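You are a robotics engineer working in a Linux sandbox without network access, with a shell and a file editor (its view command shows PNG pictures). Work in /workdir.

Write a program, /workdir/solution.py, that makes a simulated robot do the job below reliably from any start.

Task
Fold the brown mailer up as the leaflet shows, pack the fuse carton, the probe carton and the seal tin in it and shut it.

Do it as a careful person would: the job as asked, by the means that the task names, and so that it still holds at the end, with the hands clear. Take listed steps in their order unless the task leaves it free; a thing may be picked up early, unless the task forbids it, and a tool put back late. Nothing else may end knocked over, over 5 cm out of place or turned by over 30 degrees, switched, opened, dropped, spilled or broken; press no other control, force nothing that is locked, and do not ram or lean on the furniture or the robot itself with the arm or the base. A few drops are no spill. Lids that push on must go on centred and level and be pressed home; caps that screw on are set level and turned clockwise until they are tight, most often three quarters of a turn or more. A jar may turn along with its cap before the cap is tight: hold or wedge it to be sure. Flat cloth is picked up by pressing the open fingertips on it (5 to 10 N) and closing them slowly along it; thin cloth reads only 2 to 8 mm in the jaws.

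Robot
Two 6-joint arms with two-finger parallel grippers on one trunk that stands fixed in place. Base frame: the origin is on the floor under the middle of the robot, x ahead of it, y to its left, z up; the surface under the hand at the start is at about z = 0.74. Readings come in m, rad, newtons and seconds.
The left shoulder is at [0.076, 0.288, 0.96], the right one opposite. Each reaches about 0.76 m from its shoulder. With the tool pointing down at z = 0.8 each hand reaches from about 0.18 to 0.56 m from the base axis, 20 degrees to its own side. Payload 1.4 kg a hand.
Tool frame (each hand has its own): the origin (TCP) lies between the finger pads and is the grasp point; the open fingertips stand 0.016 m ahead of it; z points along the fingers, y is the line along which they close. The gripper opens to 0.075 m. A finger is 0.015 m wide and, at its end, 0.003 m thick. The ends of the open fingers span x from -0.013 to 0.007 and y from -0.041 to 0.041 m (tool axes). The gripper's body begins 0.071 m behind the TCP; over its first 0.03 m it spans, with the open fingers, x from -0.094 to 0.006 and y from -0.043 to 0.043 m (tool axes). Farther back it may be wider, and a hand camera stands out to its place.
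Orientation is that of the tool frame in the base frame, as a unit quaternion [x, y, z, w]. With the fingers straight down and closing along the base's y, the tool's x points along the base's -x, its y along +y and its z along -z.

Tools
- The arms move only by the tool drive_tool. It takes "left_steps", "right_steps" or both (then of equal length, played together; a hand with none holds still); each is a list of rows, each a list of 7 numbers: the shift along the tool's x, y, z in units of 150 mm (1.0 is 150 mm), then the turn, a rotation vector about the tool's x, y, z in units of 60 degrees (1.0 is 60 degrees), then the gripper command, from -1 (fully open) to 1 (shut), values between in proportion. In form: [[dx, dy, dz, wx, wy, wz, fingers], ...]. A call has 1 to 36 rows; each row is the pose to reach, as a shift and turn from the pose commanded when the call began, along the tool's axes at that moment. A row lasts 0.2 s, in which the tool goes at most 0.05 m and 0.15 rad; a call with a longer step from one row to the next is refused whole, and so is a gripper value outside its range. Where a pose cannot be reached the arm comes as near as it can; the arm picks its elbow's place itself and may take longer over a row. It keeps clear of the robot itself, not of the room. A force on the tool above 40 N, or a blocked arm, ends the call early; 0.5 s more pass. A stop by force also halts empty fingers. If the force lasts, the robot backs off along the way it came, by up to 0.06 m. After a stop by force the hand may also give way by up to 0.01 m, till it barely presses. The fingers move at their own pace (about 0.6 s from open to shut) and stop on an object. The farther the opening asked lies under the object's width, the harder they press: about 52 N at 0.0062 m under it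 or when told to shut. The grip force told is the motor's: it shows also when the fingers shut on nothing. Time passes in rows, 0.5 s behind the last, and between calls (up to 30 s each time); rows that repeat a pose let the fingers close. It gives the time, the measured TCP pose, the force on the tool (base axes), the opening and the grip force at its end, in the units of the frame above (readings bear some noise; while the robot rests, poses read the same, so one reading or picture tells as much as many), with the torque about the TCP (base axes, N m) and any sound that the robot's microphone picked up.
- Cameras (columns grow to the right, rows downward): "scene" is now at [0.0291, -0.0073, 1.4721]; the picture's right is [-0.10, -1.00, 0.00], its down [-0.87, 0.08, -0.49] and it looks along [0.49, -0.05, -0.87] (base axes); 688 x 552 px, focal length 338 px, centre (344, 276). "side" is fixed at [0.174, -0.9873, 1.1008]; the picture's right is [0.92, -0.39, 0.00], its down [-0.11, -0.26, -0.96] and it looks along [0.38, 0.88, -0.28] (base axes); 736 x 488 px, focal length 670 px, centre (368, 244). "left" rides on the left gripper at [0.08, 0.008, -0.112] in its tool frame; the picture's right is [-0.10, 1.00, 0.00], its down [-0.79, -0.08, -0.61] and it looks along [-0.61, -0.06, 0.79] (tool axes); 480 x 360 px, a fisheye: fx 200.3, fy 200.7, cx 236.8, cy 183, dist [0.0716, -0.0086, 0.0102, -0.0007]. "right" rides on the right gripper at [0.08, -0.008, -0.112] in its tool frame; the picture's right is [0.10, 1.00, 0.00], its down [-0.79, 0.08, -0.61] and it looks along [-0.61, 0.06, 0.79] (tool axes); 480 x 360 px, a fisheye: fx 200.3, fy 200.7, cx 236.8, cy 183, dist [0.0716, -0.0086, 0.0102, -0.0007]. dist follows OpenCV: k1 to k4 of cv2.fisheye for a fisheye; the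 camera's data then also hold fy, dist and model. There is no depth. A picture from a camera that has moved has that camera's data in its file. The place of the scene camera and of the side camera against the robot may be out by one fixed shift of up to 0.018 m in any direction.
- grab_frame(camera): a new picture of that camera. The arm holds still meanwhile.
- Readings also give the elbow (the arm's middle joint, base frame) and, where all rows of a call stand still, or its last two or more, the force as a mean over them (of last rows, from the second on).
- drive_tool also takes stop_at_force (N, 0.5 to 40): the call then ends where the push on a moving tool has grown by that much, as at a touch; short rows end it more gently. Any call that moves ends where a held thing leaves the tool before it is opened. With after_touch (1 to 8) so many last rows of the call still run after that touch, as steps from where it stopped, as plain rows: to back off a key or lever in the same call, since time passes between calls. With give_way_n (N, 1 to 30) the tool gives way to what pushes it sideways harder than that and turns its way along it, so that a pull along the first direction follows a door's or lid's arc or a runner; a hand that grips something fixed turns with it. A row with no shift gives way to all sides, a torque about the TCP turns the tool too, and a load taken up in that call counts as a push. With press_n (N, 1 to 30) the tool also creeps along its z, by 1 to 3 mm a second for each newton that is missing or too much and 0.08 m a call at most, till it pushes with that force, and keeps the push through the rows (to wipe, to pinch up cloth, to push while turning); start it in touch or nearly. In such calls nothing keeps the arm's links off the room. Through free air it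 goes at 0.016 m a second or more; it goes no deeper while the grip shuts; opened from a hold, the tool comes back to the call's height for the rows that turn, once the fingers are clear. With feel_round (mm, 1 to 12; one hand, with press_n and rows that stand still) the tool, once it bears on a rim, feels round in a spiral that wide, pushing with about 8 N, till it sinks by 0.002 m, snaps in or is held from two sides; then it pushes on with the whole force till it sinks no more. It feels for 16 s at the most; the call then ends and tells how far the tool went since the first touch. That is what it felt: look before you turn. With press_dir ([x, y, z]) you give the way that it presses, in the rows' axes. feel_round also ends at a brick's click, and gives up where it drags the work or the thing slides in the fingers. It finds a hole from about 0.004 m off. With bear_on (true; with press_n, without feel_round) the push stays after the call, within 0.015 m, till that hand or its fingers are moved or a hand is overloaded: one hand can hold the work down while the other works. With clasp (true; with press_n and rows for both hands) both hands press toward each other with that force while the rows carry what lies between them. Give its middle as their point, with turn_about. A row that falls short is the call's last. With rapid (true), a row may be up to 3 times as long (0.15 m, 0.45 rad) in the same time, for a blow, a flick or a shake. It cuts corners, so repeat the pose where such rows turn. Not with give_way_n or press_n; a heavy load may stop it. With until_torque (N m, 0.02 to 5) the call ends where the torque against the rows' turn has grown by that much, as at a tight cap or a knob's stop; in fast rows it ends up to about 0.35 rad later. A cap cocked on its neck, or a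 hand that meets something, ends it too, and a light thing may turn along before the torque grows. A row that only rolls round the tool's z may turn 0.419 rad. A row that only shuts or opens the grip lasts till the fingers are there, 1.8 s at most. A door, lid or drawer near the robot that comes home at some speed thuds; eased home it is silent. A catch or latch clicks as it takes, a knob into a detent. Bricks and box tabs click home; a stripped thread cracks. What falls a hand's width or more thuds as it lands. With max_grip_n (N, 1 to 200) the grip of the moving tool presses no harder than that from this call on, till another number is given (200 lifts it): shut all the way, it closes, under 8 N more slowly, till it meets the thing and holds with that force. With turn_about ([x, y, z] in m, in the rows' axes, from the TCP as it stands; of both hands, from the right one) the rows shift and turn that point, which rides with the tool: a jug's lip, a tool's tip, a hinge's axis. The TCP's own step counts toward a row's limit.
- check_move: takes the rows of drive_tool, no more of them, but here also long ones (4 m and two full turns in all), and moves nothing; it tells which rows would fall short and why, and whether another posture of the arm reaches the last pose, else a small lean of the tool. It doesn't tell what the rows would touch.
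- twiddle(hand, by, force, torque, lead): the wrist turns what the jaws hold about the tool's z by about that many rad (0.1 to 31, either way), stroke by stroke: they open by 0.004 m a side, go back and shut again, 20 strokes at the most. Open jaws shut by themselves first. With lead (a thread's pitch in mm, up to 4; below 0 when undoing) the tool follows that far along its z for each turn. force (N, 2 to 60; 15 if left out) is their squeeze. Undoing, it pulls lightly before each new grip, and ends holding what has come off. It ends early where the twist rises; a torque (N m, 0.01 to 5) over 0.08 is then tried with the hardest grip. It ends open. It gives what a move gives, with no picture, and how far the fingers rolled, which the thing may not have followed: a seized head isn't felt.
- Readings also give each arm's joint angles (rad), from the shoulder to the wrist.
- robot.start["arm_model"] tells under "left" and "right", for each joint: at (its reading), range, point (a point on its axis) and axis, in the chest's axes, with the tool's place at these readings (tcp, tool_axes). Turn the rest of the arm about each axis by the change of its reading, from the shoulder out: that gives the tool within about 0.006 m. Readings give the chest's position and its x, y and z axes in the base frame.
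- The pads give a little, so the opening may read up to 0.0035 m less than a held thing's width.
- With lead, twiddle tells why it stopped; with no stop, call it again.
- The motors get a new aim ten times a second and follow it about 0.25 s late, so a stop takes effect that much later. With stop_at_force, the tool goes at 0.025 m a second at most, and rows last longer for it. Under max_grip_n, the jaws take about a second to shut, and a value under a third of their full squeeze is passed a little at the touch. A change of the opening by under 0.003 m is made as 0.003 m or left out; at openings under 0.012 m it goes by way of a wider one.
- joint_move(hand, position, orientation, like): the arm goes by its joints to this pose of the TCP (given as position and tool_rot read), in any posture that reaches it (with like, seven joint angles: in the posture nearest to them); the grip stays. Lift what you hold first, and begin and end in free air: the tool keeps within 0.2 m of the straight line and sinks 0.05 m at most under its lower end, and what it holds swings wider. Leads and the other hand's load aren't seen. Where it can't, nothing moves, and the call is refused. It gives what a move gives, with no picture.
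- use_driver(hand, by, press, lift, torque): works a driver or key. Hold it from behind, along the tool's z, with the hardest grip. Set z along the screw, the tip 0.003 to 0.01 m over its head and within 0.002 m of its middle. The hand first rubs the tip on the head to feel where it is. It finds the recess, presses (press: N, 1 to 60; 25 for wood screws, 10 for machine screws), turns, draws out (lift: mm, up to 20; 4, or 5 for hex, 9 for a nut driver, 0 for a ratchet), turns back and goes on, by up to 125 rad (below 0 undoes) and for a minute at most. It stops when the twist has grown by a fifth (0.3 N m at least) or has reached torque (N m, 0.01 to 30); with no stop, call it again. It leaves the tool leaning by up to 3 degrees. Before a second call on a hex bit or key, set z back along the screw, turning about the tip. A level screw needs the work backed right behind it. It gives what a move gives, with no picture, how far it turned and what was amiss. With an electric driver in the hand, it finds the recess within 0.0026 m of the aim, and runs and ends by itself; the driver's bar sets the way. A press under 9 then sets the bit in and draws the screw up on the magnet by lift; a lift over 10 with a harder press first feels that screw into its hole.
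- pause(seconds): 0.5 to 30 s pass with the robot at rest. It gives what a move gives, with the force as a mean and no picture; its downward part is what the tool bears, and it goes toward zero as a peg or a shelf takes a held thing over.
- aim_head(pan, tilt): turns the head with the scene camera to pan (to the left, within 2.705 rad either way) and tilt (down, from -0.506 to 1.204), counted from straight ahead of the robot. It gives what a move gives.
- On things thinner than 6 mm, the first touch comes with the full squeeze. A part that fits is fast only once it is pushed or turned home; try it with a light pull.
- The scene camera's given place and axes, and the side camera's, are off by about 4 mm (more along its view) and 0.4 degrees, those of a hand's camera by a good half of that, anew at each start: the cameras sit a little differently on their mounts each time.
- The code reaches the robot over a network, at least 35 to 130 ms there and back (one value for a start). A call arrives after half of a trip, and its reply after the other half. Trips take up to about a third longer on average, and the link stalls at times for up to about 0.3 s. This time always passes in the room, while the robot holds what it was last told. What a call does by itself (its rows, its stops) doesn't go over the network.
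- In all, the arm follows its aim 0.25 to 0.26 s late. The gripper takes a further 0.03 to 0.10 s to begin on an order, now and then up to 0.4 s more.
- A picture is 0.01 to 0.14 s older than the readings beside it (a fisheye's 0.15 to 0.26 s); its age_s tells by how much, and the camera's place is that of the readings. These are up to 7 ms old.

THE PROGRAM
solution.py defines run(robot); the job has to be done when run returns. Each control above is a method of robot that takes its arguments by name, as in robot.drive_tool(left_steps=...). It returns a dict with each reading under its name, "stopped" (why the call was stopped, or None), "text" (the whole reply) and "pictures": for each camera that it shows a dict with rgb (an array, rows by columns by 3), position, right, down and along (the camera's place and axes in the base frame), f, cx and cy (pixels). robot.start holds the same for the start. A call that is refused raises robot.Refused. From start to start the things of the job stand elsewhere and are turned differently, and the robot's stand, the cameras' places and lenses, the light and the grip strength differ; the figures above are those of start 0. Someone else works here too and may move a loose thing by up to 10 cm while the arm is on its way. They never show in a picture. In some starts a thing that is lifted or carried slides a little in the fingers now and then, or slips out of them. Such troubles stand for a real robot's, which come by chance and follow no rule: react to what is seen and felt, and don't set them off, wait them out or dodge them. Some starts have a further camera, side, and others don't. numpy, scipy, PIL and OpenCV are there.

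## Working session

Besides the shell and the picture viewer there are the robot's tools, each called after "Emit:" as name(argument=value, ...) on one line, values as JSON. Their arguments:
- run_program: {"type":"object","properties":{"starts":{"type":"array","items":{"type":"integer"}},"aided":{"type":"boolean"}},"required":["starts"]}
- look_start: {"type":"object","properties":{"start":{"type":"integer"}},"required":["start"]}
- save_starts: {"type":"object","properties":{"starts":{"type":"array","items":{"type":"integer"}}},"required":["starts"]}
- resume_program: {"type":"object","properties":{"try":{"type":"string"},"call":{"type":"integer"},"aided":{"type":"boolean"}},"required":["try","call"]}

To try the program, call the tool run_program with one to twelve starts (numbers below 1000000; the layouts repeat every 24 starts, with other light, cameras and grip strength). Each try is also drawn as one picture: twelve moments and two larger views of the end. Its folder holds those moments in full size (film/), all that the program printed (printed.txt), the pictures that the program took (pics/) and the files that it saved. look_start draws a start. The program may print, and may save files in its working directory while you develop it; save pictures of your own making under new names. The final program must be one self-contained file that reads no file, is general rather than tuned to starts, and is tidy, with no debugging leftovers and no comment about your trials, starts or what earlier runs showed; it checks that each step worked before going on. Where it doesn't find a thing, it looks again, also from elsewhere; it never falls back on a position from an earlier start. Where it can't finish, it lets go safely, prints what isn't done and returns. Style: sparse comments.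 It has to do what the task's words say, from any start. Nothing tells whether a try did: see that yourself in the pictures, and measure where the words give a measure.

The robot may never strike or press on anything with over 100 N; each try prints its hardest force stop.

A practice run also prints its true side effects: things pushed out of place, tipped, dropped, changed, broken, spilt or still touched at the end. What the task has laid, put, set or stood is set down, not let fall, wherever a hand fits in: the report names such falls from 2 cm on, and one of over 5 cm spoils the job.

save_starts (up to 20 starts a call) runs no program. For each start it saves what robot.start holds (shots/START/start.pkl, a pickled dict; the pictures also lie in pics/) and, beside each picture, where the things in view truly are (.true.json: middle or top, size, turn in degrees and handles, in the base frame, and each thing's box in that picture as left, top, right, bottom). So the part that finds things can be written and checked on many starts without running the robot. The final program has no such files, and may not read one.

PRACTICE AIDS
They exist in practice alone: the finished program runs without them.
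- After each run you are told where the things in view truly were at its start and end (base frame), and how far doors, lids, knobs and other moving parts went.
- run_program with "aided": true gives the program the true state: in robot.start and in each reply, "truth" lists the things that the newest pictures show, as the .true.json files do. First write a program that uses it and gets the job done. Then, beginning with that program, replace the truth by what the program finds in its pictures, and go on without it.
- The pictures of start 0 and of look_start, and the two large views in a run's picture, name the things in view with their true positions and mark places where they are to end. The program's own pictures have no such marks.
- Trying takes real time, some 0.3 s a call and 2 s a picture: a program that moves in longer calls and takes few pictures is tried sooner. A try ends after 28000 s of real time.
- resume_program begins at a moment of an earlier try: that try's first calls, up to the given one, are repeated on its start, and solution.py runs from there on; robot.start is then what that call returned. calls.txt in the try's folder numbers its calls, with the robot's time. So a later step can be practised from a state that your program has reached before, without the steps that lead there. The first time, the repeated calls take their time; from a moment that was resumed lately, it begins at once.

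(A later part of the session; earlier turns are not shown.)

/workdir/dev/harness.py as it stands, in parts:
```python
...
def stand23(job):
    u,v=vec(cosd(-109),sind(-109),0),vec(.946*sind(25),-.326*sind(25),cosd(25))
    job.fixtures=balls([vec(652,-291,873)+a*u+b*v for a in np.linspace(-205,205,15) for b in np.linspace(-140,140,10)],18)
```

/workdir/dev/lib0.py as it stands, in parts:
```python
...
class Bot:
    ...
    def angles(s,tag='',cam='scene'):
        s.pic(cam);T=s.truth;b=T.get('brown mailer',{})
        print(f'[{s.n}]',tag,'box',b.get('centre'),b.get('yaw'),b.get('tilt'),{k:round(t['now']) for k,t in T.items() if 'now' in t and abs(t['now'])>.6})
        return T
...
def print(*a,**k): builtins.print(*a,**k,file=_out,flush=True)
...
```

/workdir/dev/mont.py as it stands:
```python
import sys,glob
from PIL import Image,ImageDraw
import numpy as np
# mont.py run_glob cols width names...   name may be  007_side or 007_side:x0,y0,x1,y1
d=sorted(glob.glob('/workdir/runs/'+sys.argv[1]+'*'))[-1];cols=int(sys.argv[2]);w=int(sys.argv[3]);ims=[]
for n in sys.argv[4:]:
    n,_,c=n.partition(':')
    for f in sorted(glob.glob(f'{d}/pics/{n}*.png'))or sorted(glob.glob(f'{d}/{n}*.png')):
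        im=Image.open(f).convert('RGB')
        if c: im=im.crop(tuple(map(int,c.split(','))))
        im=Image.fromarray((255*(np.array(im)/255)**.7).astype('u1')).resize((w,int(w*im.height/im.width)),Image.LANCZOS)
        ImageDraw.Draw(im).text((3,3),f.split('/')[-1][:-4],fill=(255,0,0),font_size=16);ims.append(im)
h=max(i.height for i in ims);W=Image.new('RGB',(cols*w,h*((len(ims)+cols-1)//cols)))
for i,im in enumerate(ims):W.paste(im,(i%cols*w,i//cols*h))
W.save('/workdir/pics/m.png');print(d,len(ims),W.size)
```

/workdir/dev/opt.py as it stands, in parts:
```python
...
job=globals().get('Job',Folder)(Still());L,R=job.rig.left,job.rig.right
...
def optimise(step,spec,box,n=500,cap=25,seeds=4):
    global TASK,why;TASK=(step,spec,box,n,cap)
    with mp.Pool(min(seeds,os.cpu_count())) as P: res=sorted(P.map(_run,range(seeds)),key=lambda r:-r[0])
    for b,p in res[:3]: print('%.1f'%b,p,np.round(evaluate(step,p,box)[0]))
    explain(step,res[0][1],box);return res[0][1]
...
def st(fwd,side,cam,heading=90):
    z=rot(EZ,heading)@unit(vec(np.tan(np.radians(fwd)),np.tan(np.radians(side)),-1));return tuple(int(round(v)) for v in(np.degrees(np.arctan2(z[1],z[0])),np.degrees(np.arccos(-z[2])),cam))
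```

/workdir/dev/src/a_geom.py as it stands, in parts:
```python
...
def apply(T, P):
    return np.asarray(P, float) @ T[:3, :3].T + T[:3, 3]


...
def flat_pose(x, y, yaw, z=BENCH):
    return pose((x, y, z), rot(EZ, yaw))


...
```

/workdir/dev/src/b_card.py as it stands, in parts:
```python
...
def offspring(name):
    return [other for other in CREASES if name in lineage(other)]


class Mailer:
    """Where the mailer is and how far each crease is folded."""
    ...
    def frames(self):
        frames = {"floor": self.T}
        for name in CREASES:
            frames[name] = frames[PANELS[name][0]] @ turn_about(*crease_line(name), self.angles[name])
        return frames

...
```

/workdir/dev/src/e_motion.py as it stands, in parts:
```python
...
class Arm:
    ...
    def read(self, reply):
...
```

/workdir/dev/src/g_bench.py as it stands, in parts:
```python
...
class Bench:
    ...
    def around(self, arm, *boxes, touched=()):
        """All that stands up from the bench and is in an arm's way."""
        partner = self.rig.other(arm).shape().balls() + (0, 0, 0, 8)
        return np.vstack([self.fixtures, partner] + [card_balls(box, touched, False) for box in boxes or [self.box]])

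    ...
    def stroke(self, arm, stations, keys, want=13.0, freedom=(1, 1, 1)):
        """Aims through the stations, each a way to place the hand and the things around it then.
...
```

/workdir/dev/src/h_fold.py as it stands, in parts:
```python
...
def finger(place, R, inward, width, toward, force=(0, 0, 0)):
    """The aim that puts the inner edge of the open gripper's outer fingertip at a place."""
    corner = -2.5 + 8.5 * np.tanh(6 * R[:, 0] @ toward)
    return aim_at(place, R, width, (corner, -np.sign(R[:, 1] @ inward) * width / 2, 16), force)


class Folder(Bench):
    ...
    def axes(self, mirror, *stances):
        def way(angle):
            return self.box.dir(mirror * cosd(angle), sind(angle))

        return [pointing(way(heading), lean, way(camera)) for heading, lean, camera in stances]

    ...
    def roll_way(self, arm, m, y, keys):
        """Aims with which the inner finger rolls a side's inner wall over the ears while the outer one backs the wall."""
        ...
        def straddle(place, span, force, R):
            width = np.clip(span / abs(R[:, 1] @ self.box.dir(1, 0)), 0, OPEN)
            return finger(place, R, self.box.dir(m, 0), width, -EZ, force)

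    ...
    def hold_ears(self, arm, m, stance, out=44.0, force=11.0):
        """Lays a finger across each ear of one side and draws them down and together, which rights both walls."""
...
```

```bash
cd /workdir/dev; cat src/g_bench.py src/h_fold.py
```

```text
def pointing(heading, tilt, camera):
    """Tool axes: fingers leaning from straight down toward heading by tilt, camera toward the given side."""
    return axes(unit(heading) * sind(tilt) - EZ * cosd(tilt), camera)


def fingertip(place, R, toward, width=0.0, force=(0, 0, 0)):
    """The aim that touches a place with the corner of the fingertips that leads toward a direction."""
    local = R.T @ toward
    point = vec(-2.5 + 8.5 * np.tanh(6 * local[0]), (width / 2 + 3) * np.tanh(6 * local[1]), 16)
    return aim_at(place, R, width, point, force)


def between(keys, count):
    spots = np.linspace(0, len(keys) - 1, count)
    legs = np.minimum(spots.astype(int), max(len(keys) - 2, 0))
    keys = [pose(R=R) for R in list(keys) + [keys[-1]]]
    return [blend(keys[i], keys[i + 1], t - i)[:3, :3] for i, t in zip(legs, spots)]


def swing(start, goal, pivot=(0, 0, 0), turn=None):
    """Poses on the bench from start to goal along which the pivot goes straight."""
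    turn = wrap(yaw_of(goal) - yaw_of(start)) if turn is None else turn
    a, b = apply(start, pivot), apply(goal, pivot)
    turns = [rot(EZ, yaw_of(start) + t * turn) for t in np.linspace(0, 1, 13)]
    return [pose(place - R @ vec(*pivot), R) for place, R in zip(np.linspace(a, b, 13), turns)]


class Bench:
    """The robot at its bench, with what it knows of the things there."""

    def __init__(self, robot):
        self.robot = robot
        self.rig = Rig(robot)
        self.eyes = Eyes(self.rig)
        self.box, self.near_edge = None, 0.0
        self.fixtures = np.zeros((0, 4))
        self.rng = np.random.default_rng(0)

    def obstacles(self):
        return np.vstack([self.fixtures, card_balls(self.box)])

    def around(self, arm, *boxes, touched=()):
        """All that stands up from the bench and is in an arm's way."""
        partner = self.rig.other(arm).shape().balls() + (0, 0, 0, 8)
        return np.vstack([self.fixtures, partner] + [card_balls(box, touched, False) for box in boxes or [self.box]])

    def move(self, arm, *way, speed=60.0, **options):
        return self.rig.move({arm: way}, speed, **options)

    def travel(self, arm, goal, margin=15.0):
        self.rig.travel(arm, goal, self.obstacles(), margin)

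    def approach(self, arm, aim, back):
        self.travel(arm, aim.but(force=(0, 0, 0)).shifted(back))
        self.move(arm, aim.but(force=(0, 0, 0)).shifted(3 * unit(back)), speed=50)

    def withdraw(self, arm, by=None):
        aim = arm.aim.but(force=(0, 0, 0))
        self.move(arm, aim, aim.shifted(-35 * aim.T[:3, 2] if by is None else by), speed=80)

    def park(self, arm):
        self.travel(arm, Aim(pose((260, arm.side * 440, 1000), axes(-EZ, -EX)), arm.aim.width))

    def room(self, arm, aim, things):
        """How far an aim keeps from joint limits (a degree counts as 3 mm), furniture and things."""
        q = arm.chain.ik(aim.T)
        if q is None or arm.chain.slack(q) < 0 or apply(aim.T, TIP)[2] < BENCH - 2:
            return -100.0
        shape = Shape(arm.chain, q, aim.width)
        return min(3 * arm.chain.slack(q), shape.from_furniture(tips=False), shape.from_balls(things))

    def stroke(self, arm, stations, keys, want=13.0, freedom=(1, 1, 1)):
        """Aims through the stations, each a way to place the hand and the things around it then.

        The hand turns through the key axes, which are bent as far as it takes to get room."""
        def aims(bends):
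            turned = [R @ expm(np.radians(b)) for R, b in zip(keys, bends)]
            return [place(R) for (place, _), R in zip(stations, between(turned, len(stations)))]

        def score(bends, bar):
            cost, least = 0.12 * np.linalg.norm(bends), want
            for aim, (_, things) in zip(aims(bends), stations):
                least = min(least, self.room(arm, aim, things))
                if least - cost <= bar:
                    break
            return least - cost, least

        rng, bends = np.random.default_rng(1), np.zeros((len(keys), 3))
        best, least = score(bends, -np.inf)
        for size in np.geomspace(20, 3, 200):
            if least >= want:
                break
            trial = bends + size * vec(*freedom) * rng.standard_normal(bends.shape) * (rng.random((len(keys), 1)) < 0.7)
            result = score(trial, best)
            if result[0] > best:
                (best, least), bends = result, trial
        self.last_room = least, np.linalg.norm(bends)
        if least < -10:
            raise Failed(f"the {arm.name} hand has no room")
        return aims(bends)

    def teaching_view(self, arm):
        """The hand's pose above the blank whose picture tells most about the arm."""
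        k = 12 * HANDS.index(arm.name)
        cov = self.eyes.cov[k:k + 12, k:k + 12]
        things = np.vstack([self.obstacles(), self.rig.other(arm).shape().balls() + (0, 0, 0, 30)])
        rim = np.vstack([apply(F, RIMS[name][1]) for name, F in self.box.frames().items()])
        best = (0, None)
        for _ in range(400):
            place = self.box.at(0, 50, 0) + self.rng.uniform((-150, -200, 70), (120, 200, 170))
            R = pointing(rot(EZ, self.rng.uniform(0, 360)) @ EX, self.rng.uniform(0, 60), self.rng.standard_normal(3))
            aim = Aim(pose(place, R), OPEN)
            sight = apply(inv(aim.T @ arm.mount), rim)
            shown = np.mean((np.abs(sight[:, 0]) < 1.4 * sight[:, 2]) & (np.abs(sight[:, 1] + 0.3 * sight[:, 2]) < 0.8 * sight[:, 2]))
            if shown < 0.55 or arm.side * place[1] < -60 or self.room(arm, aim, things) < 40:
                continue
            q = arm.chain.ik(aim.T)
            camera = aim.T[:3, :3] @ arm.mount[:3, :3]
            A = np.hstack([arm.chain.jacobian(q, arm.mount[:3, 3])[1], block_diag(camera, camera)])
            A /= vec(1.5, 1.5, 1.5, 0.005, 0.005, 0.005)[:, None]
            gain = np.linalg.slogdet(np.eye(6) + A @ cov @ A.T)[1] * (0.5 + shown)
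            best = max(best, (gain, aim), key=lambda pair: pair[0])
        return best[1]

    def calibrate(self, rounds=6):
        for _ in range(rounds):
            names = ["scene"]
            for arm in self.rig.arms.values():
                view = self.teaching_view(arm)
                if view is not None:
                    self.travel(arm, view, 30)
                    names.append(arm.name)
            self.box = self.eyes.learn([self.eyes.picture(name) for name in names], self.box) or self.box

    def look(self, *names, shift=8.0, loose=None, lift=0.05, scan=None):
        """Updates the mailer from new pictures; scan gives creases that may be anywhere in a range."""
        self.pics = pics = [self.eyes.picture(name) for name in names or ["scene"]]
        scan = scan or {}
        loose = dict.fromkeys(scan, 4) | (loose or {})

        def fitted(box, slid, reach):
            for pic in pics:
                self.eyes.place(pic)
            return fit_mailer(pics, box, slid, loose, lift, reach)

        def scanned(box):
            for crease, (low, high) in scan.items():
                options = sorted(np.arange(low, high + 1, 3.0), key=lambda a: abs(a - box.angles[crease]))
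                box = min((box.but({crease: a}) for a in options), key=partial(mismatch, pics))
            return box

        def tried(box, slid, reach):
            box = fitted(scanned(fitted(box, slid, reach)), shift, (7, 5, 3, 3, 2))
            box.mismatch = mismatch(pics, box)
            return box

        found = [tried(scanned(self.box), shift, (10, 7, 5))]
        if found[0].match < 0.9:
            found += [tried(box, 25, (28, 20, 14, 10, 7, 5)) for box in (self.box, found[0])]
        self.box = min(found, key=lambda box: box.mismatch)
        return self.box

    def dragging(self, arm, places, lean, camera):
        """Aims for a fingertip that goes through places, pointing away from its arm's foot."""
        outward = [unit((place - arm.chain.points[0]) * (1, 1, 0)) for place in places]
        return [fingertip(place, pointing(out, lean, rot(EZ, camera) @ -out), -EZ) for place, out in zip(places, outward)]

    def slide(self, poses, arms):
        """Takes the mailer through poses under pressed fingertips: one can shift it, two can also turn it."""
        boxes = [self.box.but(T=T) for T in poses]
        samples = [boxes[i] for i in np.linspace(0, len(boxes) - 1, 4).round().astype(int)]
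        standing = [np.vstack([self.fixtures, card_balls(box, lying=False)]) for box in samples]
        spots = [p for name, p in PRESS_SPOTS if all(abs(self.box.angles[k]) < 3 for k in lineage(name))
                 and min(box.at(*p)[0] for box in samples) > self.near_edge + 25]

        def grips(arm):
            found = []
            for i in self.rng.permutation(len(spots))[:60]:
                for lean, camera in self.rng.permutation([(a, b) for a in (20, 35, 50) for b in (-80, 0, 80)]):
                    aims = self.dragging(arm, [box.at(*spots[i]) for box in samples], lean, camera)
                    if all(self.room(arm, aim, things) > 20 for aim, things in zip(aims, standing)):
                        found.append((spots[i], lean, camera, aims))
                        break
            return found

        def merit(choice):
            spread = np.linalg.norm(choice[0][0] - choice[-1][0])
            return min(spread, 220) - 0.4 * sum(np.linalg.norm(grip[0]) for grip in choice)

        def apart(choice):
            shapes = [[Shape(arm.chain, arm.chain.ik(aim.T), 0) for aim in grip[3]] for arm, grip in zip(arms, choice)]
            return all(a.from_balls(b.balls(1)) > 35 for a, b in zip(*shapes))

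        choices = sorted(product(*map(grips, arms)), key=merit, reverse=True)
        choice = next((c for c in choices[:400] if len(c) == 1 or apart(c)), None)
        if choice is None:
            raise Failed("no place on the blank suits the fingers")
        ways = {}
        for arm, (spot, lean, camera, _) in zip(arms, choice):
            places = np.array([box.at(*spot) for box in boxes])
            aims = self.dragging(arm, places, lean, camera)
            pull = np.gradient(places, axis=0)
            pull /= np.linalg.norm(pull, axis=1, keepdims=True) + 1
            ways[arm] = [aim.but(force=8 * (0.45 * way - EZ)) for aim, way in zip(aims, pull)]
            self.approach(arm, aims[0], 30 * EZ)
        self.rig.move({arm: [way[0].but(force=-8 * EZ)] for arm, way in ways.items()}, speed=30)
        self.rig.move(ways, speed=70)
        for arm in arms:
            self.note("slid", arm)
        self.rig.move({arm: [arm.aim.shifted((arm.aim.spot() - arm.spot()) * (1, 1, 0))] for arm in arms}, speed=40)
        for arm in arms:
            self.note("slid on", arm)
        self.box = boxes[-1]
        ends = {arm: arm.aim.shifted((arm.spot() - arm.aim.spot()) * (1, 1, 0)).but(force=(0, 0, 0)) for arm in arms}
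        self.rig.move({arm: [end, end.shifted(40 * EZ)] for arm, end in ends.items()}, speed=80)


LIMIT = 140.0


def finger(place, R, inward, width, toward, force=(0, 0, 0)):
    """The aim that puts the inner edge of the open gripper's outer fingertip at a place."""
    corner = -2.5 + 8.5 * np.tanh(6 * R[:, 0] @ toward)
    return aim_at(place, R, width, (corner, -np.sign(R[:, 1] @ inward) * width / 2, 16), force)


class Folder(Bench):
    """The ways of holding, lifting and folding the card.

    A stance gives the hand's heading, its lean from the vertical and the side of its camera, in the mailer's
    frame; mirror is -1 where the mailer's left and right are to be swapped."""

    def axes(self, mirror, *stances):
        def way(angle):
            return self.box.dir(mirror * cosd(angle), sind(angle))

        return [pointing(way(heading), lean, way(camera)) for heading, lean, camera in stances]

    def hold(self, arm, x, y, keys, force, *shapes):
        """Presses the card onto the bench at a place, clear of the shapes that the mailer is to take."""
        place = self.box.at(x, y, 2 * HALF)
        aim, = self.stroke(arm, [(lambda R: fingertip(place, R, -EZ), self.around(arm, *shapes))], keys, want=5)
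        self.approach(arm, aim, 30 * unit(EZ - aim.T[:3, 2]))
        self.move(arm, aim, aim.but(force=-force * EZ), speed=40)

    def brace(self, arm, push):
        """Lets the other hand, if it holds the card down, lean against a push that this one is to make."""
        holder = self.rig.other(arm)
        if holder.aim.force[2] < -5:
            self.move(holder, holder.aim.but(force=holder.aim.force * EZ - 0.4 * push * (1, 1, 0)))

    def pry(self, arm, panel, edge, angles, push, keys):
        """Lifts a lying panel by friction: a fingertip bears on its edge and takes it up until its creases give."""
        flat = self.box
        inward = -flat.dir(*PANELS[panel][2])
        stations = []
        for t in np.linspace(0, 1, 7) ** 1.3:
            box = flat.but({k: flat.angles[k] + t * (a - flat.angles[k]) for k, a in angles.items()})
            F = box.frames()[panel]
            force = push * (-F[:3, :3] @ vec(*PANELS[panel][2], 0) + 0.25 * min(1, 2.5 * t) * F[:3, 2])
            stations.append((partial(finger, apply(F, (*edge, 0.5)), inward=inward, width=30, toward=-EZ, force=force),
                             self.around(arm, box, touched=[name for k in angles for name in offspring(k)])))
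        way = self.stroke(arm, stations, keys, freedom=(0.3, 0.3, 0.3))
        first = way[0].but(force=-3 * EZ)
        self.approach(arm, first.shifted(-7 * inward), 25 * EZ)
        self.move(arm, first.shifted(-7 * inward), speed=20)
        self.brace(arm, push * inward)
        self.move(arm, first.shifted(4 * inward), first.shifted(4 * inward).but(force=4.5 * inward - 3 * EZ), speed=20)
        self.note("pry in", arm)
        miss = arm.spot() - first.spot()
        if miss @ inward < 9:
            way = [aim.shifted(miss) for aim in way]
            self.move(arm, way[0].but(force=way[0].force - 2 * EZ), *way[1:], speed=40)
            self.note("pry up", arm)
        off = arm.aim.but(force=(0, 0, 0))
        self.move(arm, off, off.shifted(-12 * unit(arm.aim.force) + 4 * EZ), speed=50)
        self.brace(arm, np.zeros(3))
        self.box = flat.but({k: max(flat.angles[k], 0.5 * (a - 18)) for k, a in angles.items()})

    def resistance(self, box, crease, panel, spot):
        """The push on a panel that keeps its crease folded as in box."""
        point, axis = crease_line(crease)
        frames = box.frames()
        normal, F = frames[panel][:3, 2], frames[crease]
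        lever = cross(apply(frames[panel], (*spot, 0)) - apply(F, point), normal) @ (F[:3, :3] @ axis)
        strain = np.clip((box.angles[crease] - self.box.angles[crease]) / 28, 0, 1)
        return strain * (0.45 + 0.011 * box.angles[crease]) * crease_length(crease) / max(lever, 40) * normal

    def sweep_way(self, arm, crease, panel, spot, angles, keys, bent=None):
        """Aims for the shut fingertips that push a panel round its crease through the given angles."""
        stations = []
        for a in angles:
            box = self.box.but({crease: a} | (bent or {}))
            F, force = box.frames()[panel], self.resistance(box, crease, panel, spot)
            stations.append((partial(fingertip, apply(F, (*spot, 0)), toward=F[:3, 2], force=force),
                             self.around(arm, box, touched=offspring(crease))))
        return self.stroke(arm, stations, keys)

    def crease(self, arm, crease, panel, spot, keys, dwell, end=LIMIT, bent=None, drag=0.0):
        """Folds a panel as far as it goes and keeps it there, so that it springs back to about upright."""
        angles = np.linspace(self.box.angles[crease] - 6, end, 12)
        way = self.sweep_way(arm, crease, panel, spot, angles, keys, bent)
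        way = [aim.but(force=aim.force - drag * np.linalg.norm(aim.force) * EZ) for aim in way]
        out = unit(way[0].spot() - way[1].spot()) - way[0].T[:3, 2]
        self.approach(arm, way[0], 22 * unit(out * (1, 1, 0) + max(out[2], 0) * EZ))
        self.fold_along(arm, way, angles, crease, dwell)

    def fold_along(self, arm, way, angles, crease, dwell):
        if np.linalg.norm(way[-1].force) > 4:
            self.brace(arm, way[-4].force)
        self.move(arm, *way, way[-1].but(force=1.2 * way[-1].force), speed=60)
        self.note("creased", arm)
        for seconds in np.diff(np.r_[np.arange(0, dwell, 30), dwell]):
            self.rig.take(self.robot.pause(seconds=float(seconds)))
        rest = 0.6 * angles[-1] - 8 + 0.9 * np.sqrt(dwell)
        back = [aim.but(force=aim.force * max(a - rest, 0) / (angles[-1] - rest))
                for aim, a in zip(way, angles) if a > rest - 22]
        self.move(arm, *back[::-1], speed=80)
        self.box = self.box.but({crease: rest})
        self.withdraw(arm)

    def get_under(self, arm, crease, panel, spot, angles, keys, bent=None):
        """Slips the open gripper's outer finger under a raised edge; gives the aims that take it round a crease."""
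        inward, stations = -self.box.dir(*PANELS[panel][2]), []
        for a in angles:
            share = min(1, (a - angles[0]) / 25)
            box = self.box.but({crease: a} | {k: self.box.angles[k] * (1 - share) + b * share for k, b in (bent or {}).items()})
            F = box.frames()[panel]
            place, force = apply(F, (*spot, 0 if stations else -10)), self.resistance(box, crease, panel, spot)
            place[2] = max(place[2], BENCH + 4)
            stations.append((partial(finger, place, inward=inward, width=36, toward=F[:3, 2] - EZ, force=force),
                             self.around(arm, box, touched=offspring(crease))))
        way = self.stroke(arm, stations, keys, freedom=(0.5, 0.5, 0.5))
        outside = way[0].shifted(-26 * inward + 2 * EZ)
        self.approach(arm, outside, 25 * EZ - 10 * inward)
        self.move(arm, outside, way[0], speed=30)
        self.note("under", arm)
        return way

    def right_wall(self, arm, m, wall, keys):
        """Takes an ear in the jaws and draws its wall upright by it."""
        ear, side = wall + "_ear" + SIDE[m], 1 if wall == "back" else -1
        stations = []
        for a in np.linspace(self.box.angles[wall], 94, 4):
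            box = self.box.but({wall: a, ear: 90})
            force = -side * box.dir(0, 0.08 * max(a - 70, 0))
            stations.append((partial(aim_at, box.on(ear, m * 128, side * 108, HALF), width=0.0, point=(-3, 0, 8), force=force),
                             self.around(arm, box, touched=[ear, "front_ear" + SIDE[m], "back_ear" + SIDE[m]])))
        way = self.stroke(arm, stations, keys, 8, (0.5, 0.5, 0.1))
        self.approach(arm, way[0].but(width=36.0), 35 * EZ)
        self.grip(arm, 15)
        self.move(arm, *way[1:], speed=25, still=3)
        self.note("righted", arm)
        self.box = self.box.but({wall: 81, ear: 88})
        self.move(arm, arm.aim.but(force=(0, 0, 0)), still=0)
        self.let_go(arm, 30.0)
        self.withdraw(arm, 45 * EZ)

    def roll_way(self, arm, m, y, keys):
        """Aims with which the inner finger rolls a side's inner wall over the ears while the outer one backs the wall."""
        outer, top, inner = (name + SIDE[m] for name in ("outer", "top", "inner"))
        up, over = self.box.angles[outer], self.box.angles[top] + self.box.angles[inner]
        shapes = [(up - 9, over - 4)] + list(zip(np.linspace(up, 88, 4), np.linspace(over, 55, 4)))
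        shapes += [(np.interp(fold, (105, 150), (88, 90)), fold) for fold in range(75, 181, 15)]

        def straddle(place, span, force, R):
            width = np.clip(span / abs(R[:, 1] @ self.box.dir(1, 0)), 0, OPEN)
            return finger(place, R, self.box.dir(m, 0), width, -EZ, force)

        stations = []
        for rise, fold in shapes:
            first = np.interp(fold, (0, 25, 80, 135, 180), (0, 5, 26, 30, 62))
            box = self.box.but({outer: rise, top: first, inner: fold - first})
            F, lever = box.frames()[inner], np.interp(fold, (105, 180), (50, 42))
            place = apply(F, (m * (INNER_X + lever), y, np.interp(fold, (60, 90), (-3, 0))))
            span = FLOOR_X + np.interp(fold, (60, 90, 150), (90, 18, 2)) - (place - box.at(0, 0)) @ box.dir(m, 0)
            force = np.interp(rise - up, (0, 30), (0, 1)) * np.interp(fold, (25, 55, 110, 150), (1.5, 2, 3, 3)) * F[:3, 2]
            ears = {name + SIDE[m]: max(rise, box.angles[name + SIDE[m]]) for name in ("front_ear", "back_ear")}
            stations.append((partial(straddle, place, span, force if fold < 90 else force * EZ),
                             self.around(arm, box.but(ears), touched=offspring(outer) + list(ears))))
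        return self.stroke(arm, stations, keys, freedom=(0.5, 0.5, 0.2))

    def hold_ears(self, arm, m, stance, out=44.0, force=11.0):
        """Lays a finger across each ear of one side and draws them down and together, which rights both walls."""
        edge = np.interp(out, (36, 58), (125.5, 113))
        R, way = self.axes(-m, stance)[0], []
        for t in np.linspace(0, 1, 4):
            box = self.box.but({wall: self.box.angles[wall] * (1 - t) + 93 * t for wall in ("front", "back")})
            a, b = (box.on(wall + "_ear" + SIDE[m], m * (EAR_X + out), side * edge, HALF) for wall, side in (("front", -1), ("back", 1)))
            way.append(aim_at((a + b) / 2, R, min((b - a) @ box.dir(0, 1) - 7, OPEN), (6, 0, 0), -(0.6 + 0.4 * t) * force * EZ))
        self.approach(arm, way[0], 30 * EZ)
        self.move(arm, way[0].but(force=(0, 0, 0)), way[0], speed=20)
        self.note("on ears", arm)
        self.move(arm, *way[1:], speed=8, still=3)
        self.note("ears held", arm)
        self.box = box.but({"front": 90, "back": 90})

    def grip(self, arm, force):
        self.rig.move({arm: [arm.aim.but(width=0.0)]}, speed=50, still=6, max_grip_n=force)

    def let_go(self, arm, width):
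        self.rig.move({arm: [arm.aim.but(width=width)]}, speed=50, still=2, max_grip_n=200)

    def lead_by_tuck(self, arm, goal):
        """Takes the upright tuck flap in the jaws and slides the mailer to a pose by it."""
        m = arm.side
        hand = pose((-m * 62, 292, HALF), axes(vec(m * sind(57), -cosd(57), 0), vec(-m * cosd(57), -sind(57), 0)))
        boxes = [self.box.but(T=T) for T in swing(self.box.T, goal)]
        way = [Aim(box.frames()["tuck"] @ hand, 0.0) for box in boxes]
        self.approach(arm, way[0].but(width=50.0), -55 * way[0].T[:3, 2])
        self.grip(arm, 20)
        self.move(arm, *way[1:], speed=90)
        self.box = boxes[-1]
        self.let_go(arm, 50.0)
        self.withdraw(arm, -55 * arm.aim.T[:3, 2])

    def note(self, *words):
        pass
```

```bash
cd /workdir; ls runs/034_start23/pics; cat runs/034_start23/out.txt | sed -n 1,60p | cut -c1-170 | grep -n "  l at" | head -20
```

```text
273_right.json
273_right.png
278_left.json
278_left.png
280_left.json
280_left.png
284_right.json
284_right.png
286_right.json
286_right.png
288_right.json
288_right.png
290_right.json
290_right.png
293_right.json
293_right.png
296_right.json
296_right.png
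299_right.json
299_right.png
301_right.json
301_right.png
303_right.json
303_right.png
305_right.json
305_right.png
308_right.json
308_right.png
310_right.json
310_right.png
10:[236]     l at [-92.2   0.   59.5] off [2.4 0.1 0.9] push [ -0.7  -0.6 -12.1] felt [  0.1   0.2 -11.9] w 21.6
13:[238]     l at [-92.1   0.   59.5] off [2.5 0.1 0.9] push [ -0.7  -0.6 -12.1] felt [  0.2  -0.2 -11.6] w 21.6
16:[240]     l at [-92.2   0.1  59.4] off [2.4 0.2 0.8] push [ -0.7  -0.6 -12.2] felt [  0.4  -0.4 -11.6] w 21.6
19:[242]     l at [-92.2   0.1  59.4] off [2.4 0.2 0.8] push [ -0.7  -0.6 -12.2] felt [  0.4  -0.2 -11.9] w 21.6
23:[244]     l at [-92.3   0.2  59.4] off [2.3 0.3 0.8] push [ -0.6  -0.6 -12.2] felt [  0.4  -0.2 -11.9] w 21.6
26:[247]     l at [-92.2   0.4  59.1] off [2.4 0.5 0.6] push [ -0.8  -0.7 -11.9] felt [ -0.2   0.4 -11.9] w 21.6
29:[250]     l at [-92.1   0.1  59.1] off [2.5 0.1 0.5] push [ -0.9  -0.9 -12.1] felt [  0.2   0.  -12. ] w 21.6
33:[252]     l at [-93.8   0.1  58.8] off [0.8 0.1 0.2] push [  0.1  -0.4 -12.7] felt [  1.1   0.1 -10.3] w 22.4
36:[254]     l at [-94.2   0.   57.5] off [ 0.4  0.1 -1.1] push [ -0.1  -0.5 -12.1] felt [  0.1  -0.1 -11.2] w 21.6
39:[256]     l at [-94.2   0.1  57.4] off [ 0.4  0.2 -1.2] push [ -0.1  -0.6 -12.1] felt [  1.   -0.1 -11.5] w 21.8
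43:[259]     l at [-91.9   2.3  63.1] off [2.7 2.3 4.5] push [  0.2  -0.5 -14.2] felt [ 0.2  0.4 -0.7] w 22.4
46:[261]     l at [-92.7   2.5  62.4] off [2.  2.5 3.8] push [  0.2  -0.5 -13.7] felt [-0.5  1.5 -1.2] w 22.4
```

```bash
cd /workdir; python3 dev/mont.py 034_start23 3 1500 284_right 286_right 288_right 290_right 296_right 299_right 301_right 303_right 310_right
```

```text
/workdir/runs/034_start23 9 (4500, 3375)
```

View /workdir/pics/m.png

```text
read_image /workdir/pics/m.png failed: ret.returncode=1, ret.stderr=b'convert: the picture is 4500x3375 pixels; each side may be at most 4096\n'
```

View /workdir/runs/034_start23/film.png

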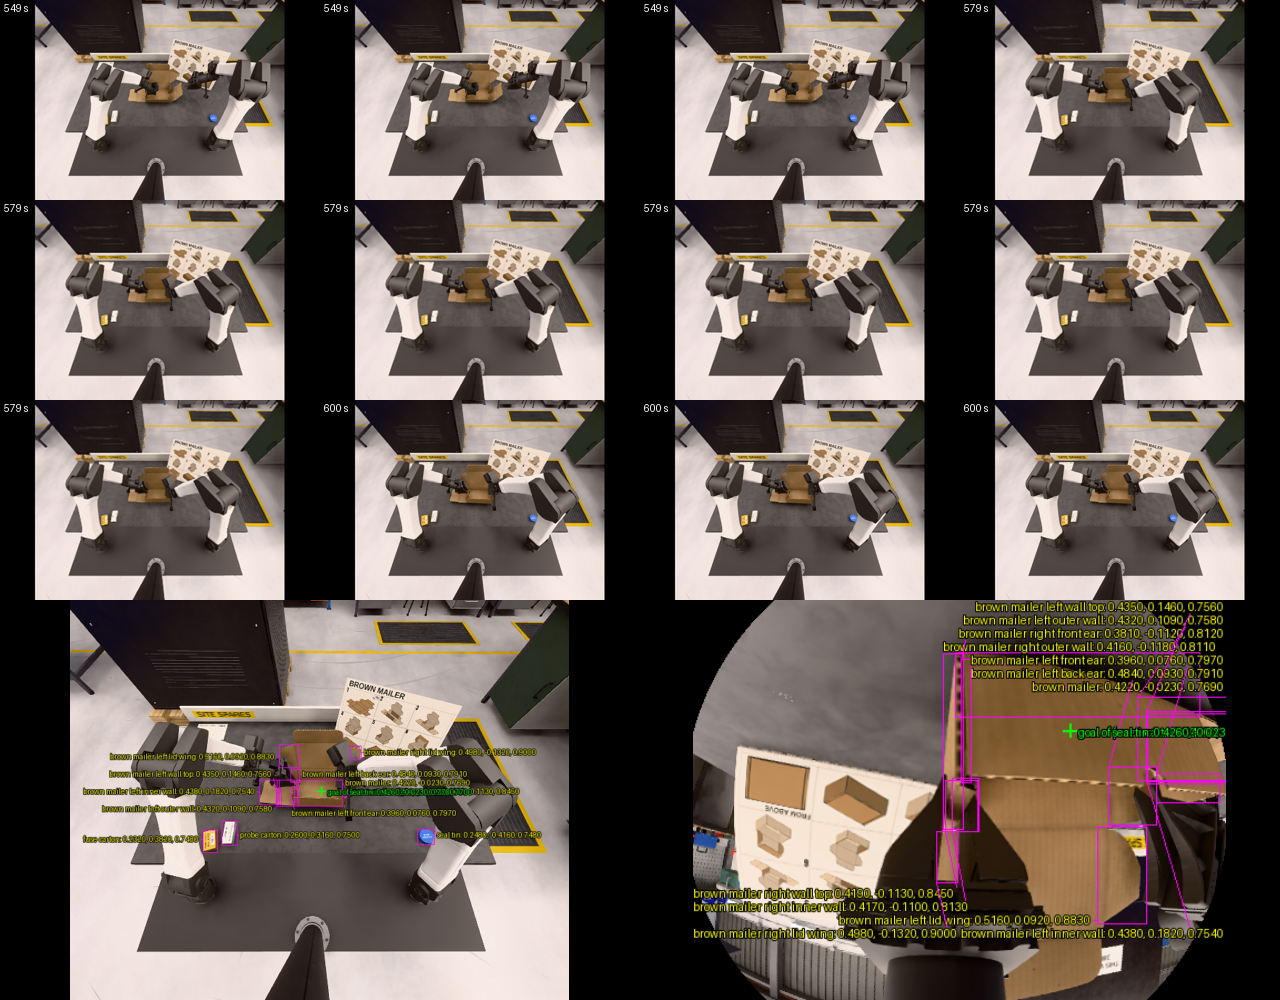

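```bash
cd /workdir; python3 dev/mont.py 034_start23 3 500 284_right 286_right 288_right 290_right 296_right 299_right 301_right 303_right 310_right
```

```text
/workdir/runs/034_start23 9 (1500, 1125)
```

View /workdir/pics/m.png

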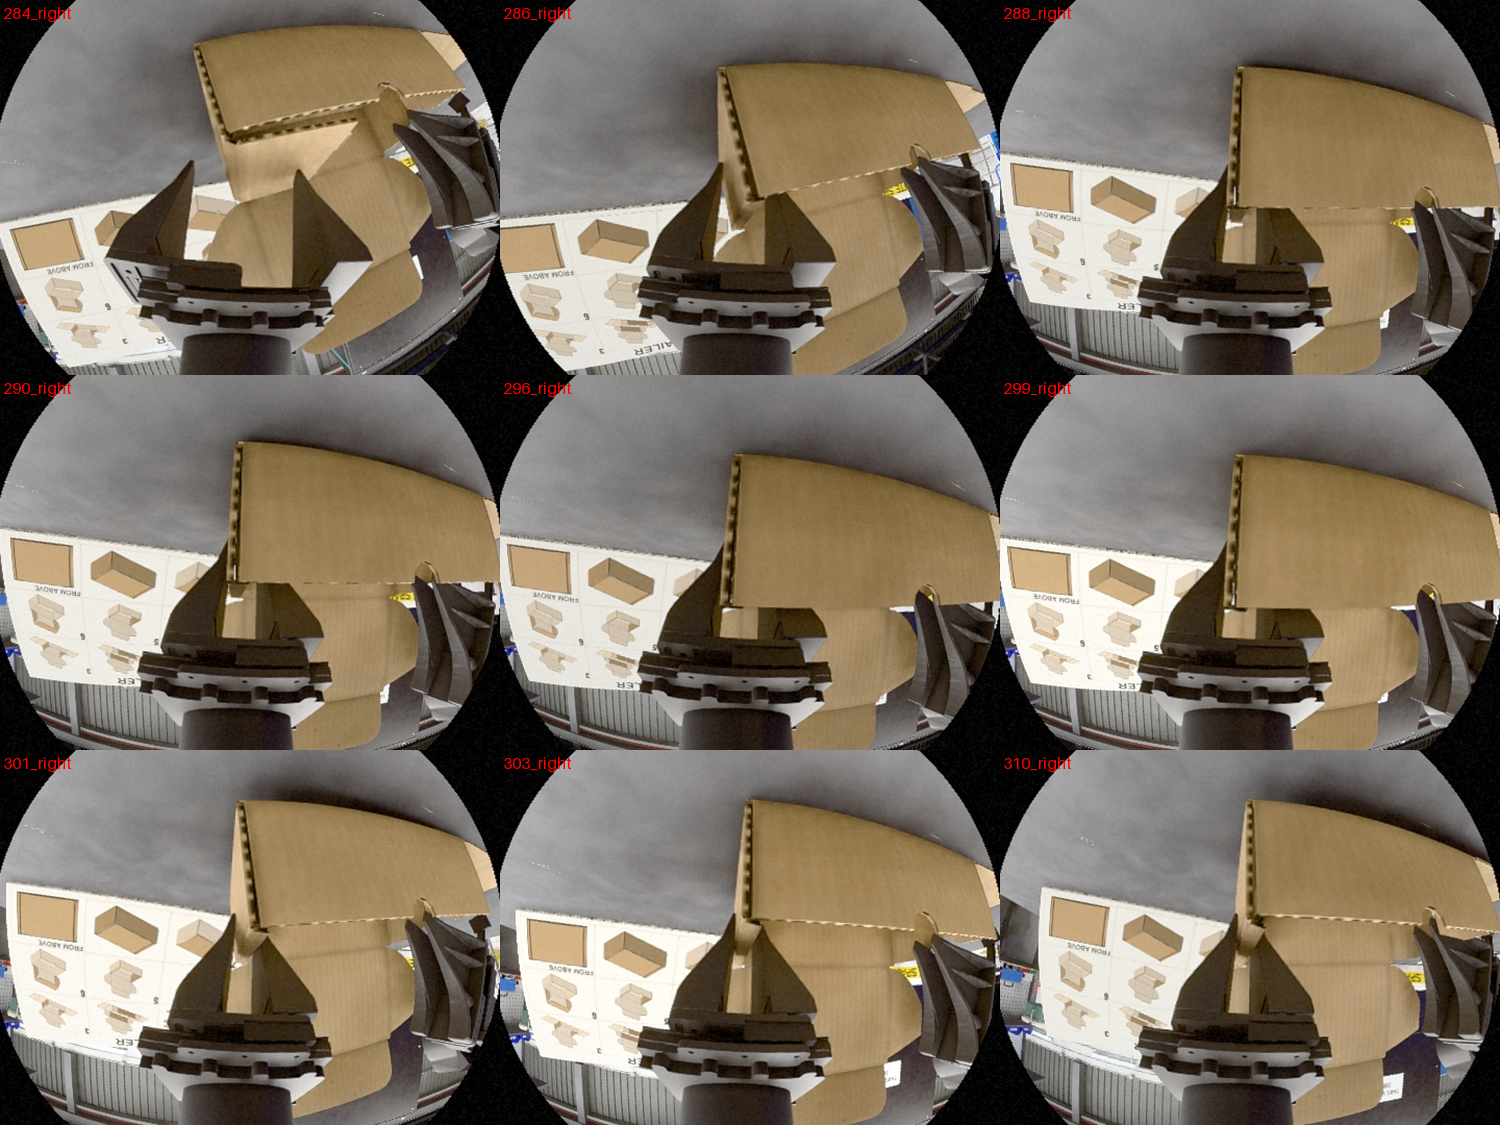

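```bash
cd /workdir
cat dev/opt.py dev/o_side.py dev/mock.py
```

```text
# offline stance search: exec this, then optimise(step, dict(name=(start, sigma, weight)), box)
exec(open('/workdir/dev/env.py').read())
import multiprocessing as mp
class Still:
    start=start(23)
    def pause(s,**a): return None
rooms=[];why=False;shots=[]
def _stroke(job,arm,stations,keys,want=13,freedom=None):
    aims=[p(R) for (p,_),R in zip(stations,between(keys,len(stations)))]
    r=[job.room(arm,a,th) for a,(_,th) in zip(aims,stations)];rooms.append(r)
    if why:
        i=int(np.argmin(r));q=arm.chain.ik(aims[i].T);o=job.rig.other(arm)
        if q is not None:
            S=Shape(arm.chain,q,aims[i].width);sl=np.degrees(np.minimum(q-arm.chain.low,arm.chain.high-q))
            print('  ',arm.name,np.round(r).astype(int),'worst: joint',sl.argmin(),'%.0f furn %.0f partner %.0f fixt %.0f'%(3*sl.min(),S.from_furniture(False),S.from_balls(o.shape().balls()+(0,0,0,8)),S.from_balls(job.fixtures)))
            for k in sorted({0,i,len(r)-1}): shots.append((Shape(arm.chain,arm.chain.ik(aims[k].T),aims[k].width),o.shape(),stations[k][1]))
        else: print('  ',arm.name,'no ik',np.round(r))
    return aims
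Bench.stroke=_stroke
def _move(rig,ways,*a,**k):
    for arm,w in ways.items(): arm.aim=list(w)[-1]
    return True
Rig.move=_move; Rig.travel=lambda rig,arm,goal,*a,**k:_move(rig,{arm:[goal]}); Rig.take=lambda rig,r:r
Bench.look=lambda job,*a,**k:job.box; Bench.obstacles=lambda job:None
def _shape(arm):
    q=arm.chain.ik(arm.aim.T); return Shape(arm.chain,arm.read_q if q is None else q,arm.aim.width)
Arm.shape=_shape
job=globals().get('Job',Folder)(Still());L,R=job.rig.left,job.rig.right
job.fixtures=balls([(x,y,z) for x in range(660,800,40) for y in range(-500,-60,40) for z in range(760,1000,40)],20)
def evaluate(step,p,box):
    del rooms[:];job.box=box.but()
    for a in(L,R): job.park(a)
    step(**p);return [min(r) for r in rooms],np.concatenate(rooms)
def _run(seed):
    step,spec,box,n,cap=TASK;rng=np.random.default_rng(seed);names=list(spec)
    x0,sg,wt=(np.concatenate([np.broadcast_to(np.array(spec[k][i],float),np.shape(spec[k][0])).ravel() for k in names]) for i in range(3))
    def unpack(x):
        p,i={},0
        for k in names: m=np.size(spec[k][0]);p[k]=np.round(x[i:i+m]).reshape(np.shape(spec[k][0])).astype(int).tolist();i+=m
        return p
    def f(x):
        m,al=evaluate(step,unpack(x),box);al=np.minimum(al,cap)
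        return .8*al.min()+.2*np.mean(np.minimum(m,cap))+.1*al.mean()-np.sum(wt*((x-x0)/np.maximum(sg,1e-9))**2)
    x=x0+sg*rng.standard_normal(len(x0))*(.7 if seed else 0);b=f(x)
    for s in np.geomspace(.8,.08,n):
        y=x+s*sg*rng.standard_normal(len(x))*(rng.random(len(x))<.4);v=f(y)
        if v>b: x,b=y,v
    return b,unpack(x)
def optimise(step,spec,box,n=500,cap=25,seeds=4):
    global TASK,why;TASK=(step,spec,box,n,cap)
    with mp.Pool(min(seeds,os.cpu_count())) as P: res=sorted(P.map(_run,range(seeds)),key=lambda r:-r[0])
    for b,p in res[:3]: print('%.1f'%b,p,np.round(evaluate(step,p,box)[0]))
    explain(step,res[0][1],box);return res[0][1]
def explain(step,p,box,draw=True):
    global why;why=True;del shots[:];evaluate(step,p,box);why=False
    if draw: show([im for s in shots[-9:] for im in [render(*s)]],3,'opt')
def render(a,b,things,size=520):
    im=np.full((size,size,3),255,'u1');az,el=np.radians([200,35]);view=vec(np.cos(az)*np.cos(el),np.sin(az)*np.cos(el),np.sin(el));V=axes(-view,cross(EZ,view))
    c=vec(400,0,830);pr=lambda P:((P-c)@V[:,:2]*.85+size/2);items=[]
    for S,col in((a,(220,60,60)),(b,(60,60,220))):
        for piece in S.pieces():
            H=ConvexHull(piece)
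            for t,e in zip(H.simplices,H.equations):
                if e[:3]@view>0: items.append((piece[t].mean(0)@view,pr(piece[t]),tuple(int(v*(.45+.55*abs(e[:3]@unit(view+EZ)))) for v in col)))
    for p in things[np.isin(things[:,3],(HALF,-14))]: items.append((p[:3]@view,pr(p[:3]),(200,150,60)))
    cv2.polylines(im,[pr(apply(job.box.T,RIMS['floor'][1])).astype(np.int32)],True,(0,0,0),1)
    for _,uv,col in sorted(items,key=lambda i:i[0]):
        cv2.circle(im,tuple(uv.astype(int)),2,col,-1) if uv.ndim==1 else cv2.fillConvexPoly(im,uv.astype(np.int32),col)
    return im
def st(fwd,side,cam,heading=90):
    z=rot(EZ,heading)@unit(vec(np.tan(np.radians(fwd)),np.tan(np.radians(side)),-1));return tuple(int(round(v)) for v in(np.degrees(np.arctan2(z[1],z[0])),np.degrees(np.arccos(-z[2])),cam))
exec(open('/workdir/dev/opt.py').read())
ears={k+t:78 for k in('front_ear','back_ear') for t in '+-'}
box=Mailer(flat_pose(440,0,-90),dict(back=74,lid=1,tuck=18,front=76)|ears)
def roll(at,hold,keys,y):
    job.hold(L,*at,job.axes(1,hold),12,job.box,job.box.but({'outer+':90,'top+':45,'inner+':45}),job.box.but({'outer-':90,'top-':90,'inner-':90}))
    job.box=job.box.but({'outer+':42,'top+':30})
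    job.roll_way(R,1,y,job.axes(1,*[st(*k,heading=180) for k in keys]))
p=optimise(roll,dict(at=((-10,0),(15,6),(.5,1)),hold=((20,25,200),(40,15,50),.1),y=(-5,6,1),keys=(((35,-20,-90),(22,-20,-90),(18,-20,-90),(0,-20,-90)),((8,10,1),(5,10,1),(4,10,1),(1,10,1)),.3)),box,600,cap=20,seeds=2);print([st(*k,heading=180) for k in p['keys']])
def under(keys,y):
    job.hold(L,*p['at'],job.axes(1,p['hold']),12)
    job.box=job.box.but({'top+':17})
    job.pry(R,'inner+',(EDGE_X,0),{'top+':46},10,job.axes(1,(180,5,-90),(180,-10,-90))) if why else 0
    job.get_under(R,'outer+','inner+',(222,y),np.linspace(0,90,10),job.axes(1,*[st(*k,heading=180) for k in keys]),{'top+':40})
Arm.spot=lambda arm,p=None:arm.aim.spot()
q=optimise(under,dict(y=(0,5,1),keys=(((50,-10,-90),(45,-20,-90),(35,-20,-90)),((4,10,3),(10,10,10),(10,10,10)),.3)),box,200,cap=20,seeds=2);print([st(*k,heading=180) for k in q['keys']])
# dry run of solution.py against a kinematic stand-in: python3 mock.py START
import sys,os
os.makedirs('/tmp/mock',exist_ok=True);os.chdir('/tmp/mock');os.environ.setdefault('DOG','120')
exec(compile(open('/workdir/solution.py').read(),'solution.py','exec'))
class Mock:
    class Refused(Exception): pass
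    def __init__(s,n):
        s.start=start(n);s.start['truth']=list(truth(n).values());s.ch={h:Chain(s.start['arm_model'][h],s.start['chest position']) for h in HANDS}
        s.T={h:s.ch[h].tool.copy() for h in HANDS};s.w={h:75 for h in HANDS};s.t=0
        s.mount={h:inv(s.T[h])@Picture(h,s.start['pictures'][h],cast=1).T for h in HANDS}
    def reply(s):
        r={'stopped':None,'text':'time_s: 0','time_s':s.t}
        for h in HANDS:
            q=s.ch[h].ik(s.T[h]);r|={h+'_position':list(s.T[h][:3,3]/1000),h+'_tool_rot':list(Rotation.from_matrix(s.T[h][:3,:3]).as_quat()),h+'_joint angles':list(np.insert(q,2,0)),h+'_width':s.w[h]/1000,h+'_gripper_force':0,h+'_force':[0,0,0],h+'_torque':[0,0,0]}
        return r
    def drive_tool(s,**a):
        for h in HANDS:
            rows=a.get(h+'_steps')
            if not rows: continue
            assert len(rows)<=36;T0=s.T[h]
            for r in rows:
                T=T0@pose(np.array(r[:3])*150,expm(np.array(r[3:6])*np.pi/3));d,t=gap(T,s.T[h]);assert d<=50 and t<=8.6,(d,t);s.T[h]=T;s.w[h]=(1-r[6])*37.5
            n=len(rows)
        s.t+=.2*n+.6;return s.reply()
    def pause(s,seconds): s.t+=seconds;return s.reply()
    def aim_head(s,**a): return s.reply()
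    def check_move(s,**a): return {'text':'every row is in reach'}
    def grab_frame(s,camera):
        d=dict(s.start['pictures'][camera])
        if camera in HANDS:
            T=s.T[camera]@s.mount[camera];d|=dict(position=T[:3,3]/1000,right=T[:3,0],down=T[:3,1],along=T[:3,2])
        import gc
        jobs=[o for o in gc.get_objects() if isinstance(o,Bench) and getattr(o,'box',None) is not None]
        if jobs:
            pic=Picture(camera,d,cast=1);pic.given=pic.T.copy();jobs[0].eyes.place(pic);m=draw_mailer(pic,jobs[0].box.frames())
            d['rgb']=np.where(m[...,None]>0,np.array([190,150,105],'u1'),np.array([70,70,70],'u1'))
        return {'pictures':{camera:d},'truth':s.start['truth']}
_restore=restore
def restore(robot,path):
    job=_restore(robot,path)
    for h,a in job.rig.arms.items(): robot.T[h]=a.commanded.copy();robot.w[h]=a.aim.width
    return job
t=time.time();run(Mock(int(sys.argv[1])));print(open('out.txt').read()[-3000:],'cpu',time.time()-t)
```

```bash
cd /workdir/dev; python3 - <<'E'
import re
s=open('src/h_fold.py').read()
old=s[s.index("        def straddle(place, span, force, R):"):s.index("    def hold_ears")]
new='''        def straddle(place, backing, force, R):
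            across = R[:, 1] * np.sign(R[:, 1] @ self.box.dir(m, 0))
            width = np.clip(((backing - place) @ across).max(), 0, OPEN)
            return finger(place, R, self.box.dir(m, 0), width, -EZ, force)

        stations = []
        for rise, fold in shapes:
            first = np.interp(fold, (0, 25, 80, 135, 165, 180), (0, 5, 40, 80, 80, 64))
            box = self.box.but({outer: rise, top: first, inner: fold - first})
            F, lever = box.frames()[inner], np.interp(fold, (105, 180), (50, 42))
            place = apply(F, (m * (INNER_X + lever), y, np.interp(fold, (60, 90), (-3, 0))))
            back = FLOOR_X + np.interp(fold, (60, 90, 150), (90, 18, 1.5))
            backing = np.array([box.at(m * back, y, z) for z in (min(place[2] - BENCH, WALL), WALL + 2)])
            force = np.interp(rise - up, (0, 30), (0, 1)) * np.interp(fold, (25, 55, 110, 150), (1.5, 2, 3, 3)) * F[:3, 2]
            ears = {name + SIDE[m]: max(rise, box.angles[name + SIDE[m]]) for name in ("front_ear", "back_ear")}
            stations.append((partial(straddle, place, backing, force if fold < 90 else force * EZ),
                             self.around(arm, box.but(ears), touched=offspring(outer) + list(ears))))
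        return self.stroke(arm, stations, keys, freedom=(0.3, 0.5, 0.2))

'''
s=s.replace(old,new);open('src/h_fold.py','w').write(s)
E
cat > o_roll.py <<'E'
exec(open('/workdir/dev/opt.py').read())
exec(open('/workdir/dev/harness.py').read().split("_out=open")[1].split("def stand23")[1].join(["def stand23",""]))
box=Mailer(flat_pose(443,-3,-90),{'back':80,'lid':1,'tuck':18,'front':82,'outer+':47,'inner+':16,'front_ear+':85,'back_ear+':85,'front_ear-':90,'back_ear-':85})
stand23(job)
def roll(keys,y):
    job.hold_ears(L,-1,(0,62,180))
    job.roll_way(R,1,y,job.axes(1,*[st(*k,heading=180) for k in keys]))
p=optimise(roll,dict(y=(-5,5,1),keys=(((35,-20,-90),(22,-20,-90),(5,-20,-90),(-15,-20,-90)),((8,10,1),(8,10,1),(6,10,1),(1,10,1)),.3)),box,300,cap=20,seeds=2);print([st(*k,heading=180) for k in p['keys']])
E
OMP_NUM_THREADS=1 timeout 500 python3 o_roll.py
```

```text
11.8 {'y': -8, 'keys': [[53, -31, -90], [27, -39, -91], [3, -33, -89], [-15, -34, -90]]} [15.]
6.4 {'y': -18, 'keys': [[48, -21, -89], [20, -32, -90], [3, -31, -90], [-15, -30, -91]]} [13.]
   right [15 16 18 19 16 16 17 16 16 15 16 16 15] worst: joint 4 106 furn 94 partner 351 fixt 106
[(156, 56, -90), (122, 44, -91), (95, 33, -89), (68, 36, -90)]
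```

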